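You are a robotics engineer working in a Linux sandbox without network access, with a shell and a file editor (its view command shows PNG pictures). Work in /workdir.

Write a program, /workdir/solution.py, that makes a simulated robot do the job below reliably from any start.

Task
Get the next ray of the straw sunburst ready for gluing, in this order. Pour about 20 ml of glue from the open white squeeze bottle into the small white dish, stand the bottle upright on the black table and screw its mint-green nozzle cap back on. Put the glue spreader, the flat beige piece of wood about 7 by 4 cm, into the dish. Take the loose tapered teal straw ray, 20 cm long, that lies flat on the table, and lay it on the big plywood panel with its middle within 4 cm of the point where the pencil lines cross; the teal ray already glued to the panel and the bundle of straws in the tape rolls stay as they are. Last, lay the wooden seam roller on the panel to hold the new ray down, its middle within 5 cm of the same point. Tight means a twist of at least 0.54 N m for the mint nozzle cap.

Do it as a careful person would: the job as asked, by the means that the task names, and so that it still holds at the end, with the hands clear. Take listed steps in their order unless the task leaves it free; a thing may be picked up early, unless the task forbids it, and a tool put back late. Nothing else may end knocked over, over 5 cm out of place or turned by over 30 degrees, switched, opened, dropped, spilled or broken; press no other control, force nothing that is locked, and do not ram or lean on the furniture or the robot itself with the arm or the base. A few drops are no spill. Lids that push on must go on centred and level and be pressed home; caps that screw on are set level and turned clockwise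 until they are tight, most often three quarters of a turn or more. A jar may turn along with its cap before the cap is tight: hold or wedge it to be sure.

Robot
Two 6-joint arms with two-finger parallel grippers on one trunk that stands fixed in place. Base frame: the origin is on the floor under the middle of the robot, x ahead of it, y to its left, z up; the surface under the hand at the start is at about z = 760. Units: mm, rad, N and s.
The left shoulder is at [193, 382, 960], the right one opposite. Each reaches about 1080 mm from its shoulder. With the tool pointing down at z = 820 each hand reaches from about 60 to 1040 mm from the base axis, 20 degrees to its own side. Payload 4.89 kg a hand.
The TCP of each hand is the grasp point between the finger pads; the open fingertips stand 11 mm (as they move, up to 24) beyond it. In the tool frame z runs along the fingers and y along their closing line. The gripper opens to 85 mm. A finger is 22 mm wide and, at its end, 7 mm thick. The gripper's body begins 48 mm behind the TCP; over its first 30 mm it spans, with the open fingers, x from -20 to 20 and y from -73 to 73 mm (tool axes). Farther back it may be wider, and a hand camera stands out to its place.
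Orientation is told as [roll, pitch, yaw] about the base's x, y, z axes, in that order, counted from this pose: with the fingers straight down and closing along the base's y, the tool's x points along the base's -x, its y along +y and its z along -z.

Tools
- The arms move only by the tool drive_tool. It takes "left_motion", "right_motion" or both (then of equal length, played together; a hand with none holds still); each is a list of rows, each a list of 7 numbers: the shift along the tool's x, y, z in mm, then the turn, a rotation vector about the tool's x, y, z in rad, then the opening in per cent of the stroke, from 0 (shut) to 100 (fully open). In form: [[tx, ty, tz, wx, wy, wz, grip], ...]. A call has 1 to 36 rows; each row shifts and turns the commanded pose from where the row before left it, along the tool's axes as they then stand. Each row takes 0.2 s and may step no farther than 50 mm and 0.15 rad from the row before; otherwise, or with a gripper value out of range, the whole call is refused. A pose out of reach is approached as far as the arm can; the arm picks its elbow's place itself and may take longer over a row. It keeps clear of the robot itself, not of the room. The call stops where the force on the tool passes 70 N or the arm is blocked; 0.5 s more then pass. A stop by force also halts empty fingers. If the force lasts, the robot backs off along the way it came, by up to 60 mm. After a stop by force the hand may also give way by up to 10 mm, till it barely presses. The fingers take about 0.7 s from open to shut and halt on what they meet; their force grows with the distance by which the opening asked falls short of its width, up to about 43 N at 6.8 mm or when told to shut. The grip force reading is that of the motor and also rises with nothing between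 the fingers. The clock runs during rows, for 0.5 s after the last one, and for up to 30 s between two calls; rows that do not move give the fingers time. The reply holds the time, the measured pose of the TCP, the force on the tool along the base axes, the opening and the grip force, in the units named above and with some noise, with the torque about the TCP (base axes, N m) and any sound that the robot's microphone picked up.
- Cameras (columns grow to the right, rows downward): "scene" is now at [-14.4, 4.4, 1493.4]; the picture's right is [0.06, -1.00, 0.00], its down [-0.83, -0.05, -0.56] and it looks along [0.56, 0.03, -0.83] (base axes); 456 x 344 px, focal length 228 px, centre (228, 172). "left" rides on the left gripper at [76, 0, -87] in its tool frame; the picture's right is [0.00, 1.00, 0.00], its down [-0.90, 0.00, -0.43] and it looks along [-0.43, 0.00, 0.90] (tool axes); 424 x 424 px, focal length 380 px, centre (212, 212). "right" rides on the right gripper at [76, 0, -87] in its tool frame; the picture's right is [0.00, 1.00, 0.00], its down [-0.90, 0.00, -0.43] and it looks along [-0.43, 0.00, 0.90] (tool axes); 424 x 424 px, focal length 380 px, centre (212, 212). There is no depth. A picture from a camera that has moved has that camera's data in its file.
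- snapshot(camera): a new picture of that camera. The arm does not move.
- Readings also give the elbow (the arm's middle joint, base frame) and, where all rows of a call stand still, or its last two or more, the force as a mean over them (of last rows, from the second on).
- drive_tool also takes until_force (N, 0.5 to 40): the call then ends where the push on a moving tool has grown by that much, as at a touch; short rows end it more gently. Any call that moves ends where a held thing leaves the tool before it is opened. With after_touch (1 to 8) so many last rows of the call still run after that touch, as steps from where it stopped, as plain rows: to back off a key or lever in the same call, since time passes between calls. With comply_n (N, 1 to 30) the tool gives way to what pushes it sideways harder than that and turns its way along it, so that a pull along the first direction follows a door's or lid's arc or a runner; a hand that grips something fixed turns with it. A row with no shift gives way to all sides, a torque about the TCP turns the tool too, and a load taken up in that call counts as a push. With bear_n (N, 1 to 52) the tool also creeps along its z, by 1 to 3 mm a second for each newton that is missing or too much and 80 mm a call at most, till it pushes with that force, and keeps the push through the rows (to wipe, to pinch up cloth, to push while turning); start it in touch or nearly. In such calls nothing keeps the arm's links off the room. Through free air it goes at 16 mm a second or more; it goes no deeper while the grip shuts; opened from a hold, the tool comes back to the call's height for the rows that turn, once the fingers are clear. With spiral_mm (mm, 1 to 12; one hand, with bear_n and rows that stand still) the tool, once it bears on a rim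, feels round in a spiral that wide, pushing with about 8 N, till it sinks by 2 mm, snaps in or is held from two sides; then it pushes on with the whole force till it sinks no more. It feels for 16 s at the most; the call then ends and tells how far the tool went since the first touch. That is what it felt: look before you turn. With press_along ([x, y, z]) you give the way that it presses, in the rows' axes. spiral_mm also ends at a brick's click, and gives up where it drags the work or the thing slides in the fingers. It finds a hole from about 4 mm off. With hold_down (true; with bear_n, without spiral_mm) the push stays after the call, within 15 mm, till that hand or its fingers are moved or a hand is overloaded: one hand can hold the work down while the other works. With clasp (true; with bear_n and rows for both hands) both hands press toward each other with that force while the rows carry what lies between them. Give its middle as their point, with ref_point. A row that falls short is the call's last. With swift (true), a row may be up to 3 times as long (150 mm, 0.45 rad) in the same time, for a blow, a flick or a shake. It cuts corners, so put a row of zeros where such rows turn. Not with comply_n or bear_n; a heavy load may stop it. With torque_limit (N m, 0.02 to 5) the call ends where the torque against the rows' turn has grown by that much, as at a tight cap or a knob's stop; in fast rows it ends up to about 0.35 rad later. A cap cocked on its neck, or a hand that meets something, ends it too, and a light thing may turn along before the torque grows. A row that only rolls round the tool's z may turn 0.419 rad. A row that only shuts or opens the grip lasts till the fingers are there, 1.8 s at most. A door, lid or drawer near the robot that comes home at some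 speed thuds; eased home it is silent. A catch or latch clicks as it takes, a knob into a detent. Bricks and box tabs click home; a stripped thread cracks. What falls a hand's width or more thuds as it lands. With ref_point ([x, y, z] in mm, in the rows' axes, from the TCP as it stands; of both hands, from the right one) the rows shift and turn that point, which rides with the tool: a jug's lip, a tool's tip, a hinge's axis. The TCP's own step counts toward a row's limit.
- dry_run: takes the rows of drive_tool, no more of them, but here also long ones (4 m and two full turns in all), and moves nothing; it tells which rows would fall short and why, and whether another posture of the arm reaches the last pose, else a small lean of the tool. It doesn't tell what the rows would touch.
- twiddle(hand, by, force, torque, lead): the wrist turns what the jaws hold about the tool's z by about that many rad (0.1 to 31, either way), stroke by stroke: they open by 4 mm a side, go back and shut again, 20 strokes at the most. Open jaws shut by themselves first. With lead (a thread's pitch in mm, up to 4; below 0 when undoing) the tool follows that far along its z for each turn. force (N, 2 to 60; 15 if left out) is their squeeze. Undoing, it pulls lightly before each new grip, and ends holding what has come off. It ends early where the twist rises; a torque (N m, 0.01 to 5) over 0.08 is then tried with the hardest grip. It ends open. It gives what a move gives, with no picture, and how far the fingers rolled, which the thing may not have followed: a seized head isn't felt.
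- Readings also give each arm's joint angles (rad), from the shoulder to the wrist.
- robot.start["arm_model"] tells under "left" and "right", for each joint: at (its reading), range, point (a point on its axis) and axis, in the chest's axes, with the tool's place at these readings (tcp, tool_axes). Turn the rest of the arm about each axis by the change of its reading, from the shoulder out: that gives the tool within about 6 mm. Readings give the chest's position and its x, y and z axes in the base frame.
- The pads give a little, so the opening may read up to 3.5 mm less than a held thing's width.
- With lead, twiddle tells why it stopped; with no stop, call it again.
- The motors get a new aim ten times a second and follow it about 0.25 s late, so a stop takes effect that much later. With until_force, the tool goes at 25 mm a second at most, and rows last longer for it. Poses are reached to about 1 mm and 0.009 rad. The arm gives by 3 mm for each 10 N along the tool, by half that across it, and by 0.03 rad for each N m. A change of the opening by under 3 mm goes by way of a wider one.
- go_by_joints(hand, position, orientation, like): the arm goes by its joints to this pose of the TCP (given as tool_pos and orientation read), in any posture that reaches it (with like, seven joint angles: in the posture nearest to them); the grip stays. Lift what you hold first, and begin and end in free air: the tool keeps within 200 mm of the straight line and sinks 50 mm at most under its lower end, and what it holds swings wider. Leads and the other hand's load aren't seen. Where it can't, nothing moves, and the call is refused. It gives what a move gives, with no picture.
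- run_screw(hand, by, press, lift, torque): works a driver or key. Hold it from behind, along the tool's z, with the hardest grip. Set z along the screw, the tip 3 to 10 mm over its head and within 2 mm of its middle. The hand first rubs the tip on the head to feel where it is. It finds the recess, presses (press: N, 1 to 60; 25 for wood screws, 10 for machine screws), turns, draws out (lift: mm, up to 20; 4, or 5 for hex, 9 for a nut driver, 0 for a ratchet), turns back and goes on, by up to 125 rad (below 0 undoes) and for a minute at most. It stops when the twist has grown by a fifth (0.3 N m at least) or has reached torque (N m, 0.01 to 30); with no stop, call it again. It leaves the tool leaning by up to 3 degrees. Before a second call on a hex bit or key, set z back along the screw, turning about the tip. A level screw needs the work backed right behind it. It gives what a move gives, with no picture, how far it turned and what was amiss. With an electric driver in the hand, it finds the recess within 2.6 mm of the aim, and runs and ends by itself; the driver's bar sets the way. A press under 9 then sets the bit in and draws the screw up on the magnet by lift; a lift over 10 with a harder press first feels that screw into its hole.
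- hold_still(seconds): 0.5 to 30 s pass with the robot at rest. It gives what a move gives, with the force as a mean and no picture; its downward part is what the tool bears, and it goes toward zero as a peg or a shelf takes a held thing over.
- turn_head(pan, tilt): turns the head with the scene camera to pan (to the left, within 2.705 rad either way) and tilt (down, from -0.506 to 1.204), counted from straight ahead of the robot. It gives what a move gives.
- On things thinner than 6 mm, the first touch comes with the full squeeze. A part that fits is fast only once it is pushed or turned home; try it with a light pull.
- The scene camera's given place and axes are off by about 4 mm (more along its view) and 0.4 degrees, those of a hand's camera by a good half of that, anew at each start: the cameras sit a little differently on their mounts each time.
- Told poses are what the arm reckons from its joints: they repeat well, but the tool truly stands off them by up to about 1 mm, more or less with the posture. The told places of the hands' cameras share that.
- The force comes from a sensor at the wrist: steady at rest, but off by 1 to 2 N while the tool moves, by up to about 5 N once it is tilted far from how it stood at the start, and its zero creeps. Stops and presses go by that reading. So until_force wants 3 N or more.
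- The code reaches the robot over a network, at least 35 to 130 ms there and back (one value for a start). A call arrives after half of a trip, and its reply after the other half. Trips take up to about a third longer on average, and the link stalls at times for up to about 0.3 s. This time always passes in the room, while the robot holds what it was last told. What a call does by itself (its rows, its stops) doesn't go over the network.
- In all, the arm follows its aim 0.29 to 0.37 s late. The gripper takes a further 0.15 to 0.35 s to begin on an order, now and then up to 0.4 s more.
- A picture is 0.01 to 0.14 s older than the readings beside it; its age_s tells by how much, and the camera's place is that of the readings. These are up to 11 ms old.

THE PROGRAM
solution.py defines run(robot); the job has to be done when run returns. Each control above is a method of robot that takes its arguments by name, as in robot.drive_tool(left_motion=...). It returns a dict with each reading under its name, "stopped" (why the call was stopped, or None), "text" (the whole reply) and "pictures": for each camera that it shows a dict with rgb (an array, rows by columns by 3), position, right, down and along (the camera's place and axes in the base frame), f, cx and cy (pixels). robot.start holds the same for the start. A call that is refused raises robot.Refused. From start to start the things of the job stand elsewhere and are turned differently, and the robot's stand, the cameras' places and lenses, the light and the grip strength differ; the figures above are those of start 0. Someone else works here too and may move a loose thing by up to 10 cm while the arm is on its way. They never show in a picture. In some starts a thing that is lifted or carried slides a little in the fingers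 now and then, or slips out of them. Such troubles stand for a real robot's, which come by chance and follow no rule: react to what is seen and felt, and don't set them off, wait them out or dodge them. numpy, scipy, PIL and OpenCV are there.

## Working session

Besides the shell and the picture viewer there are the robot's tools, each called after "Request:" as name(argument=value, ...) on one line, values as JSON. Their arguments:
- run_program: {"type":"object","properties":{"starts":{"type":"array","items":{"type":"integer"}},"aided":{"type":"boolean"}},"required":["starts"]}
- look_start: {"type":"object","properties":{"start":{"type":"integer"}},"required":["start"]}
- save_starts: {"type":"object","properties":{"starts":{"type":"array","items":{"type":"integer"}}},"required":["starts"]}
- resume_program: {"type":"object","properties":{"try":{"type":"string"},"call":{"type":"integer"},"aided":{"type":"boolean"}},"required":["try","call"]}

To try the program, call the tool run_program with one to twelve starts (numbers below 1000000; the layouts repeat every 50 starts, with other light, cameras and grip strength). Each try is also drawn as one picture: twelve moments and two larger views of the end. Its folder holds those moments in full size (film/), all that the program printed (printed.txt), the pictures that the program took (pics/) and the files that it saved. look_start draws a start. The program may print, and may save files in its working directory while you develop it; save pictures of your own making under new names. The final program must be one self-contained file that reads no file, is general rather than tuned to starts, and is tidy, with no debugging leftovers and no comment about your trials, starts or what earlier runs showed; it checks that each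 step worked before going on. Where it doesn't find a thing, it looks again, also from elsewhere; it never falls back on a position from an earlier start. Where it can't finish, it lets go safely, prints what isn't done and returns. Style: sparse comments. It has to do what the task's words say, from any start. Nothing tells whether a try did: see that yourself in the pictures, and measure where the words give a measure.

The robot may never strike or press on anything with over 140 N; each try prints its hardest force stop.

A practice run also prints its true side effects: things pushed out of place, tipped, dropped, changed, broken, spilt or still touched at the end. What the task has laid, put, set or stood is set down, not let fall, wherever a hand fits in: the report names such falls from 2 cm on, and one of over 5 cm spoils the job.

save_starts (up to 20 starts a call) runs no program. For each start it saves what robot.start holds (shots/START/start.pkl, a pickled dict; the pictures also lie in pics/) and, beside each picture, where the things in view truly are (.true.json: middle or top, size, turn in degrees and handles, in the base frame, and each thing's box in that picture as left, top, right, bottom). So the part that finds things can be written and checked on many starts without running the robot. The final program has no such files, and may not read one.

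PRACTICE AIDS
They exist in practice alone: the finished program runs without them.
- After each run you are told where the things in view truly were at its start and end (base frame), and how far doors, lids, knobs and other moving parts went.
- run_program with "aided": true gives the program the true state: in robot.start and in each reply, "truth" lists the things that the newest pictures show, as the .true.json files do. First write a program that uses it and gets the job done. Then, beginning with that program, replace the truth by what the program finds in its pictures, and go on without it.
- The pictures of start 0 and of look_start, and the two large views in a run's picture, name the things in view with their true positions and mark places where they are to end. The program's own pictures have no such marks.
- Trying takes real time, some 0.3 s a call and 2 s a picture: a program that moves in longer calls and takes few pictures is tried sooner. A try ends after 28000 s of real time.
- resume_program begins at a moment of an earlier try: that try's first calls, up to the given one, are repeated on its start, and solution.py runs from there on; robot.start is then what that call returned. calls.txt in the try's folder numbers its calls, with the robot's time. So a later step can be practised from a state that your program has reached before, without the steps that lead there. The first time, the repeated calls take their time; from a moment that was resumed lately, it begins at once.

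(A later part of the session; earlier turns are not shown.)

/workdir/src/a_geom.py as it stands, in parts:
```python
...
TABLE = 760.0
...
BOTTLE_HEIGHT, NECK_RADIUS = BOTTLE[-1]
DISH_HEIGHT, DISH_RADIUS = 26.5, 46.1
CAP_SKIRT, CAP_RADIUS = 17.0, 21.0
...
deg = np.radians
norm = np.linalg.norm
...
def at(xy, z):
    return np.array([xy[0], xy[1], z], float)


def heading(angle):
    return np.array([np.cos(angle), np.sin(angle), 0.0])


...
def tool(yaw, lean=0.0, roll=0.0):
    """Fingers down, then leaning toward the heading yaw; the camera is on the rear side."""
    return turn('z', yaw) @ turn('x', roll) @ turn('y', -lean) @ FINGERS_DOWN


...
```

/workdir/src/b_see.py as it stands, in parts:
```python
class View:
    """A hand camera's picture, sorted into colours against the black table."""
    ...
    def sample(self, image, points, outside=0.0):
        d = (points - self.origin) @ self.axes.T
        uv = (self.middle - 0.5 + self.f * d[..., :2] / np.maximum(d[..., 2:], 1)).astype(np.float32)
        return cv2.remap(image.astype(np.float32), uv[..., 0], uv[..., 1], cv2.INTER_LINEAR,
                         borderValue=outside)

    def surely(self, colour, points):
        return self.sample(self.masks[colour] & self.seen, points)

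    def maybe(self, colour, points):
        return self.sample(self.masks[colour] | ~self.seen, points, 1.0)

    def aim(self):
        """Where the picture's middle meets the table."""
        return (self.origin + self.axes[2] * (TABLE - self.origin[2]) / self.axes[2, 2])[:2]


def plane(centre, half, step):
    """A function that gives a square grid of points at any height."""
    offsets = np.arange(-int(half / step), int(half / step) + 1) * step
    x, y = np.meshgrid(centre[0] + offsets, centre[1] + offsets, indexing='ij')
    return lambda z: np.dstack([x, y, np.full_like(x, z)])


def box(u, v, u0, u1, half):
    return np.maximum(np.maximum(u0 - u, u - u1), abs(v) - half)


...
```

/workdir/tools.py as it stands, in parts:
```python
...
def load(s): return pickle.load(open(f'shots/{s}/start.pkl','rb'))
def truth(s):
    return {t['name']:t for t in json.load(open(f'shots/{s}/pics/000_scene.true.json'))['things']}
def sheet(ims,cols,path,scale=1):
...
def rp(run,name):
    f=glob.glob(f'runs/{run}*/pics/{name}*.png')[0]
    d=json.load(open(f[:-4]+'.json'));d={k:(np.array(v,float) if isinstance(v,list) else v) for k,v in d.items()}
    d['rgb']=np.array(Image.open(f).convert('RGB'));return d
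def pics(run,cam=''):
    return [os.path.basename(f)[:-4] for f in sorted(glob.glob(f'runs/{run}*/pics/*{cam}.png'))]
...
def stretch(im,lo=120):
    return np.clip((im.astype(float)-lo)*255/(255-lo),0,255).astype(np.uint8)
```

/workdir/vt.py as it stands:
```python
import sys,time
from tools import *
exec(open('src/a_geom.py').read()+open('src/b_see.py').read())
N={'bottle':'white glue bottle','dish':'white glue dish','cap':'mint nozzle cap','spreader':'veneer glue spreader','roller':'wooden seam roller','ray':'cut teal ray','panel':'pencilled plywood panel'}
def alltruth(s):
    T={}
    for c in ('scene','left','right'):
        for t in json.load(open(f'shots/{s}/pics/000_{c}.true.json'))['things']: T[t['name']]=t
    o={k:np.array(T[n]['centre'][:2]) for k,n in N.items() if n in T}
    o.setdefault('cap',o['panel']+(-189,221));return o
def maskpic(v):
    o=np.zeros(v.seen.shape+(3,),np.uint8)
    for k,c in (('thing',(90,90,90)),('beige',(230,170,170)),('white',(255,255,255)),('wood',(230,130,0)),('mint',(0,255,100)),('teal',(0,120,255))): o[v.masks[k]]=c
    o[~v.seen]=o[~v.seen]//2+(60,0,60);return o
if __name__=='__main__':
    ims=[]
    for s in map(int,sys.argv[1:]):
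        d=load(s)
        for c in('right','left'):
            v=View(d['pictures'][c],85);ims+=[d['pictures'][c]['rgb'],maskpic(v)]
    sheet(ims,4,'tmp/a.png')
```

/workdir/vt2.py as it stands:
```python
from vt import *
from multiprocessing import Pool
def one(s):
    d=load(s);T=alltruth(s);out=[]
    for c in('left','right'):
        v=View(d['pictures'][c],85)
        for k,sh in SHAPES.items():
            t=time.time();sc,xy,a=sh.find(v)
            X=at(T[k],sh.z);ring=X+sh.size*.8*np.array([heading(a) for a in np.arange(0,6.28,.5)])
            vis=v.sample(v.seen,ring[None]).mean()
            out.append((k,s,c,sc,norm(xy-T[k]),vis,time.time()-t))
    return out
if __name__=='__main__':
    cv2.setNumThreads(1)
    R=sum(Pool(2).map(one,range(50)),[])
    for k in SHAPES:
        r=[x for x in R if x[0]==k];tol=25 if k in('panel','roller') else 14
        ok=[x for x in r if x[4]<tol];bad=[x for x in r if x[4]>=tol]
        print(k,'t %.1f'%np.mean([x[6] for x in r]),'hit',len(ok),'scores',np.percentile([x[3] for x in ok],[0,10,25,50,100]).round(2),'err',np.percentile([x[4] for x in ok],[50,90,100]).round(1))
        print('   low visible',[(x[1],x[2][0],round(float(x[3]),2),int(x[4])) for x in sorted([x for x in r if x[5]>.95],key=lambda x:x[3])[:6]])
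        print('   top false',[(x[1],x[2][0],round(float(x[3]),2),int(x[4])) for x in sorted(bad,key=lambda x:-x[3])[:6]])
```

```bash
cd /workdir; pkill -f vt2.py; OMP_NUM_THREADS=1 timeout 100 python -c "
from vt2 import *
cv2.setNumThreads(1)
for x in one(0): print(x[0],x[2],np.round(x[3:],2))"
```

```text
bottle left [  0.35 269.8    0.     0.9 ]
dish left [0.93 1.65 1.   0.04]
cap left [1.0000e-02 4.7016e+02 4.0000e-02 6.0000e-02]
spreader left [  0.58 340.04   0.73   0.5 ]
roller left [5.6000e-01 9.6665e+02 0.0000e+00 3.5800e+00]
ray left [  0.   947.43   0.     4.79]
panel left [6.0000e-02 4.9715e+02 0.0000e+00 6.9000e-01]
bottle right [3.1000e-01 7.0555e+02 0.0000e+00 9.6000e-01]
dish right [2.2000e-01 4.5375e+02 0.0000e+00 4.0000e-02]
cap right [1.0000e-02 5.5539e+02 0.0000e+00 5.0000e-02]
spreader right [6.6000e-01 5.9325e+02 0.0000e+00 5.0000e-01]
roller right [  0.61 320.94   1.     3.61]
ray right [1.   5.44 1.   4.87]
panel right [  0.16 114.3    0.46   0.69]
```

```bash
cd /workdir; python -c "
from vt import *
ims=[]
def top(p,c,a,z):
    v=View(p,85);g=plane((0,0),100,.4)(0)
    X=at(c,z)+g[...,1:2]*heading(a)+g[...,:1]*heading(a-np.pi/2)
    im=v.sample(v.rgb,X).astype(np.uint8)[130:370]
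    m=v.sample(maskpic(v),X).astype(np.uint8)[130:370]
    for i in (im,m):
        for k in range(0,500,50): i[::6,k]=(0,255,255)
        for k in range(20,240,50): i[k,::6]=(0,255,255)
    return [im,m]
ims+=top(rp('004','033'),(780,59),deg(225),773)
for s in (5,12,46,38):
    t=truth(s)['wooden seam roller'];ims+=top(load(s)['pictures']['right'],t['centre'],deg(t['yaw']+90),773)
sheet(ims,2,'tmp/a.png')"
```

```text
(no output)
```

View /workdir/tmp/a.png

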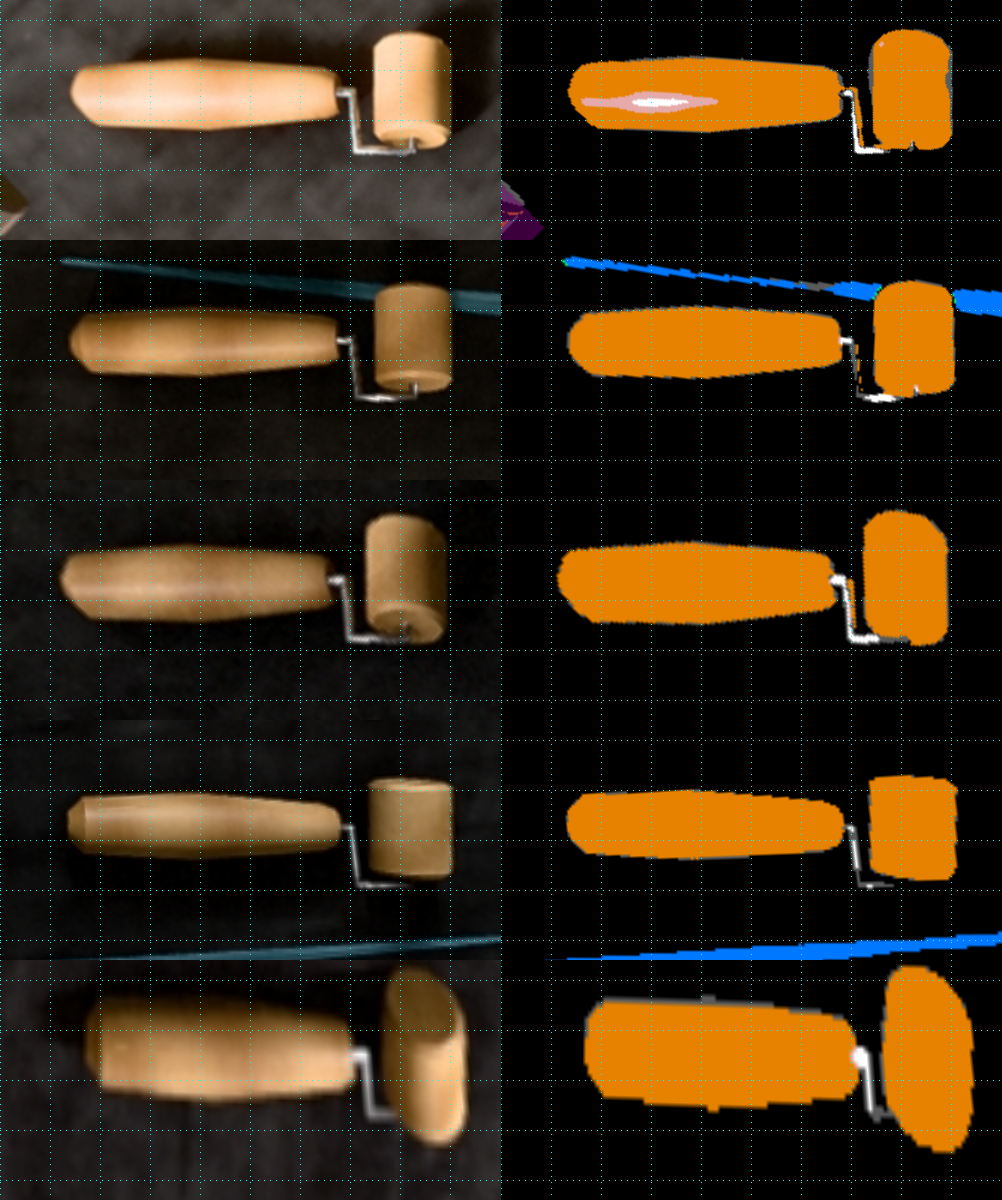

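```bash
cd /workdir
python - <<'E'
s=open('src/b_see.py').read()
a=s.index("def box(")
s=s[:a]+'''def box(u0, u1, half, taper=0.0):
    return lambda u, v: np.maximum(np.maximum(u0 - u, u - u1), abs(v) - half + taper * u)


def disc(radius):
    return lambda u, v: np.hypot(u, v) - radius


class Shape:
    """Outlines as signed distances: the colour is wanted inside each and not in a band round it."""

    def __init__(self, colour, height, parts, size, period, enough, step=3.0, band=(3, 9), foil=None):
        self.colour, self.z, self.parts, self.size = colour, TABLE + height, parts, size
        self.period, self.enough, self.step, self.band = period, enough, step, band
        self.foil = foil or colour

    def kernels(self, step, angle):
        grid = plane((0, 0), self.size + self.band[1], step)(0)
        distances = [part(grid @ heading(angle), grid @ heading(angle + np.pi / 2)) for part in self.parts]
        nearest = np.min(distances, axis=0)
        for d in distances:
            inner = np.clip(0.5 - d / step, 0, 1)
            outer = np.clip(0.5 + np.minimum(nearest - self.band[0], self.band[1] - d) / step, 0, 1)
            yield [(k / k.sum()).astype(np.float32) for k in (inner, outer)]

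    def scores(self, view, grid, step, angles):
        inside, outside = view.surely(self.colour, grid(self.z)), view.maybe(self.foil, grid(self.z))
        for angle in angles:
            yield np.min([cv2.filter2D(inside, -1, inner) - cv2.filter2D(outside, -1, outer)
                          for inner, outer in self.kernels(step, angle)], axis=0)

    def best(self, view, centre, half, step, angles):
        edge = int((self.size + self.band[1]) / step)
        grid = plane(centre, half + edge * step, step)
        found = (-np.inf, None, None)
        for angle, score in zip(angles, self.scores(view, grid, step, angles)):
            score = ndimage.gaussian_filter(score, 0.7)[edge:-edge, edge:-edge]
            if score.max() > found[0]:
                i, j = np.add(np.unravel_index(score.argmax(), score.shape), edge)
                found = (score.max(), grid(0)[i, j, :2], angle)
        return found

    def match(self, view, near=None, within=330):
        """(score, middle, heading) of the best match."""
        near = view.aim() if near is None else near
        pitch = 1.6 * self.step / self.size
        angles = np.arange(0, self.period, pitch) if self.period else [0.0]
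        _, xy, angle = self.best(view, near, within, self.step, angles)
        angles = angle + pitch * np.linspace(-1, 1, 9) if self.period else [0.0]
        return self.best(view, xy, 3 * self.step, self.step / 3, angles)


class Mouth(Shape):
    """The bottle's mouth: a thin white ring round a darker hole."""

    def scores(self, view, grid, step, angles):
        points, score = grid(self.z), 0
        white = view.grey * (view.seen & ~view.masks['mint'] & ~view.masks['wood'])
        for angle in np.linspace(0, 2 * np.pi, 20, endpoint=False):
            ring = view.sample(white, points + 16.1 * heading(angle))
            for radius, weight in ((12.5, 0.7), (20, 0.3)):
                beside = view.sample(view.grey, points + radius * heading(angle))
                score = score + weight * np.clip(4 * (ring - beside) / (ring + 40), -1, 1)
        yield score / 20


RAY_OUTLINE = [box(-100, 100, 2.6, 0.02)]
ROLLER_OUTLINE = [box(-72, 35, 12), box(49, 80, 19)]
SHAPES = {
    'bottle': Mouth('white', BOTTLE_HEIGHT, None, 1, 0, 0.6, 1.5),
    'dish': Shape('white', 24, [disc(DISH_RADIUS)], 47, 0, 0.82, 2.0),
    'cap': Shape('mint', 15, [disc(CAP_RADIUS)], 22, 0, 0.6, 2.0),
    'spreader': Shape('beige', 3, [box(-34, 34, 16)], 38, np.pi, 0.75),
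    'roller': Shape('wood', 14, ROLLER_OUTLINE, 82, 2 * np.pi, 0.6, 4.0, (5, 11)),
    'ray': Shape('teal', 0, RAY_OUTLINE, 101, 2 * np.pi, 0.55, foil='thing'),
    'panel': Shape('beige', 9, [box(-201, 201, 125)], 237, np.pi, 0.6, 7.0, (5, 25)),
}
'''
open('src/b_see.py','w').write(s)
E
sed -i 's/sh.find(v)/sh.match(v)/' vt2.py
OMP_NUM_THREADS=1 timeout 100 python -c "
from vt2 import *
cv2.setNumThreads(1)
np.set_printoptions(suppress=True)
for x in one(0): print(x[0],x[2],np.round(x[3:],2))"
(OMP_NUM_THREADS=1 python vt2.py > tmp/vt2.txt 2>&1 &)
```

```text
bottle left [  0.32 269.37   0.     0.49]
dish left [0.92 1.38 1.   0.04]
cap left [  0.01 455.47   0.04   0.03]
spreader left [  0.57 340.76   0.73   0.25]
roller left [  0.45 964.17   0.     0.69]
ray left [  0.   866.77   0.     0.96]
panel left [  0.06 496.02   0.     0.33]
bottle right [  0.32 714.06   0.     0.54]
dish right [  0.22 453.75   0.     0.04]
cap right [  0.01 554.32   0.     0.03]
spreader right [  0.65 593.25   0.     0.26]
roller right [ 0.86 12.84  1.    0.67]
ray right [0.98 6.56 1.   0.94]
panel right [  0.16 115.43   0.46   0.29]
```

```bash
cd /workdir; python -c "
from tools import *
print(pics('007','left'),pics('009'))
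ns=pics('007','left')[1:5]
m=[n for n in pics('009') if 'scene' not in n][2:10]
sheet([rp('007',n)['rgb'] for n in ns]+[rp('009',n)['rgb'] for n in m],4,'tmp/a.png');print(ns,m)"; cat tmp/vt2.txt
```

```text
['000_left', '004_left', '006_left', '010_left', '014_left'] ['000_left', '000_right', '000_scene', '014_left', '016_left', '022_right', '027_left', '030_left', '032_left', '034_left', '037_left', '038_scene', '040_left', '042_left', '045_left', '047_left', '049_left', '051_left', '054_left', '056_left', '058_left', '061_left', '063_left']
['004_left', '006_left', '010_left', '014_left'] ['014_left', '016_left', '022_right', '027_left', '030_left', '032_left', '034_left', '037_left']
```

View /workdir/tmp/a.png

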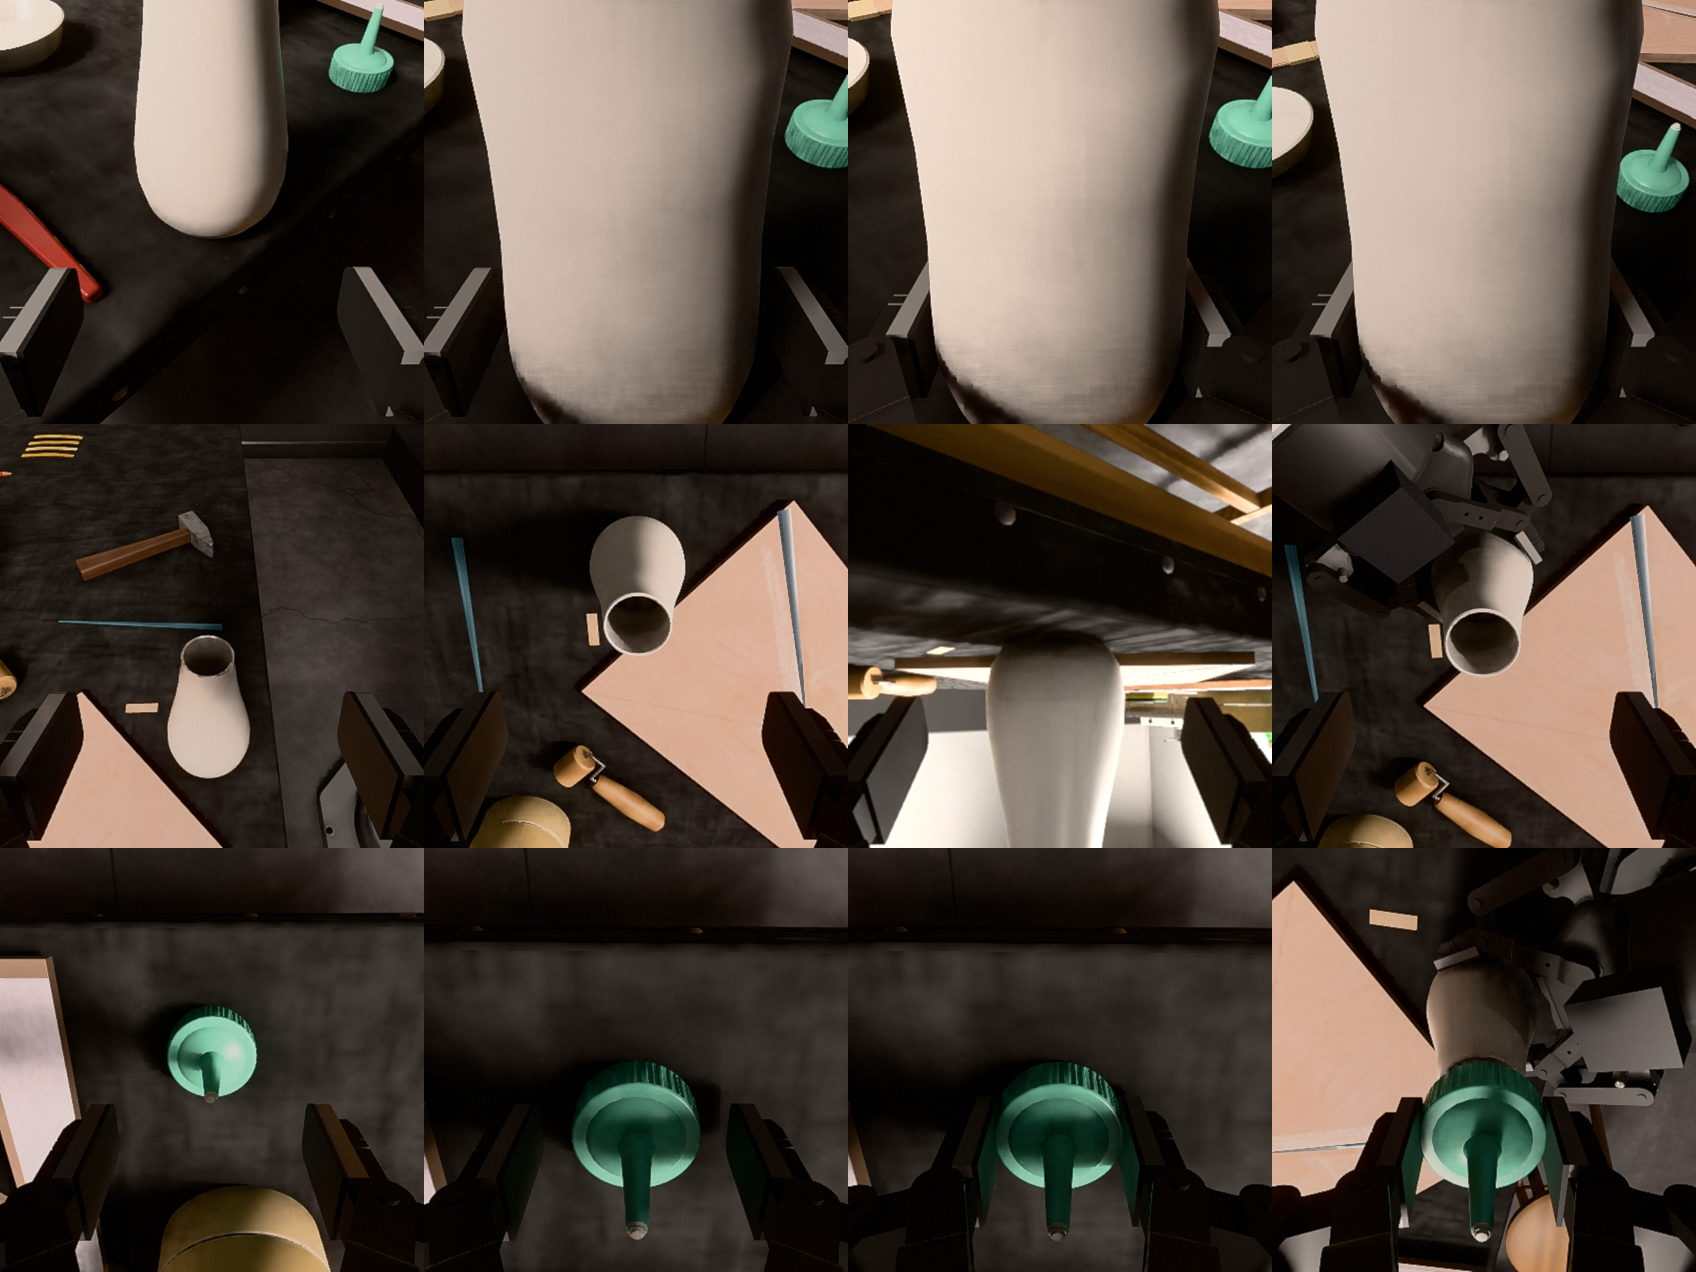

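```bash
cd /workdir; python -c "
from vt import *
def ray(p,u,v): d=p['along']+(u-p['cx'])/p['f']*p['right']+(v-p['cy'])/p['f']*p['down'];return p['position'],d/norm(d)
A=0;b=0
for o,d in (ray(rp('009','027'),119,102),ray(rp('009','037'),355,175)):
    M=np.eye(3)-np.outer(d,d);A=A+M;b=b+M@o
X=np.linalg.solve(A,b);print(X)
p=rp('009','022');R=tool(deg(35),deg(55));tcp=np.array([515,75,800])-6*R[:,2];print(R.T@(X-tcp))
sheet([stretch(np.clip(rp('009',n)['rgb']*2.2,0,255),0) for n in ('027','037')],2,'tmp/a.png',2)
"; sleep 120; cat tmp/vt2.txt
```

```text
[466.00769755  39.19909167 897.31187201]
[-44.91622808  -1.225557   -99.51104982]
bottle t 0.6 hit 40 scores [0.46 0.74 0.87 0.93 0.99] err [2.1 3.6 4.6]
   low visible [(8, 'l', 0.31, 211), (29, 'l', 0.43, 55), (20, 'l', 0.46, 3), (31, 'l', 0.63, 0), (36, 'l', 0.73, 4), (35, 'l', 0.73, 4)]
   top false [(29, 'l', 0.43, 55), (34, 'r', 0.39, 358), (17, 'l', 0.38, 78), (37, 'l', 0.38, 265), (7, 'r', 0.38, 359), (6, 'l', 0.36, 100)]
dish t 0.0 hit 40 scores [0.41 0.62 0.77 0.9  0.98] err [ 3.3  7.8 12.4]
   low visible [(2, 'l', 0.41, 3), (48, 'l', 0.62, 4), (20, 'l', 0.64, 10), (35, 'l', 0.64, 3), (37, 'l', 0.66, 12), (46, 'l', 0.74, 4)]
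   top false [(35, 'r', 0.5, 577), (20, 'r', 0.49, 545), (44, 'r', 0.49, 592), (25, 'l', 0.47, 26), (45, 'r', 0.47, 576), (42, 'r', 0.44, 589)]
cap t 0.0 hit 43 scores [0.77 0.88 0.91 0.96 1.  ] err [2.3 4.4 5.7]
   low visible [(7, 'l', 0.77, 2), (2, 'l', 0.79, 1), (18, 'l', 0.83, 0), (19, 'l', 0.87, 2), (8, 'l', 0.88, 1), (28, 'l', 0.88, 1)]
   top false [(20, 'l', 0.68, 531), (27, 'l', 0.48, 484), (31, 'l', 0.46, 433), (45, 'l', 0.16, 392), (13, 'l', 0.15, 455), (49, 'r', 0.12, 549)]
spreader t 0.3 hit 38 scores [0.77 0.89 0.96 0.97 0.98] err [3.  4.8 6.5]
   low visible [(8, 'l', 0.63, 389), (28, 'l', 0.7, 248), (42, 'l', 0.77, 3), (36, 'l', 0.77, 4), (34, 'l', 0.79, 1), (5, 'l', 0.87, 4)]
   top false [(28, 'l', 0.7, 248), (7, 'r', 0.7, 570), (5, 'r', 0.69, 590), (4, 'r', 0.68, 582), (24, 'r', 0.68, 558), (15, 'r', 0.67, 561)]
roller t 0.8 hit 46 scores [0.54 0.78 0.83 0.86 0.96] err [ 8.3 13.  17.5]
   low visible [(3, 'r', 0.54, 5), (17, 'r', 0.58, 11), (13, 'r', 0.77, 5), (34, 'r', 0.77, 10), (36, 'r', 0.79, 5), (26, 'r', 0.81, 17)]
   top false [(27, 'l', 0.6, 999), (5, 'l', 0.55, 574), (17, 'l', 0.54, 427), (25, 'r', 0.53, 178), (15, 'l', 0.53, 402), (4, 'l', 0.52, 579)]
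ray t 1.1 hit 41 scores [0.38 0.9  0.96 0.98 1.  ] err [ 3.   5.5 11.5]
   low visible [(5, 'r', 0.38, 11), (16, 'r', 0.9, 3), (4, 'r', 0.91, 2), (43, 'r', 0.92, 2), (27, 'r', 0.93, 16), (6, 'r', 0.95, 2)]
   top false [(27, 'r', 0.93, 16), (12, 'r', 0.92, 15), (47, 'r', 0.84, 17), (34, 'r', 0.84, 31), (39, 'r', 0.8, 40), (35, 'r', 0.75, 65)]
panel t 0.4 hit 9 scores [0.3  0.38 0.42 0.46 0.53] err [ 6.2  8.9 11.5]
   low visible []
   top false [(11, 'r', 0.4, 48), (4, 'r', 0.39, 79), (31, 'r', 0.39, 37), (43, 'r', 0.38, 96), (35, 'r', 0.38, 53), (22, 'r', 0.36, 90)]
```

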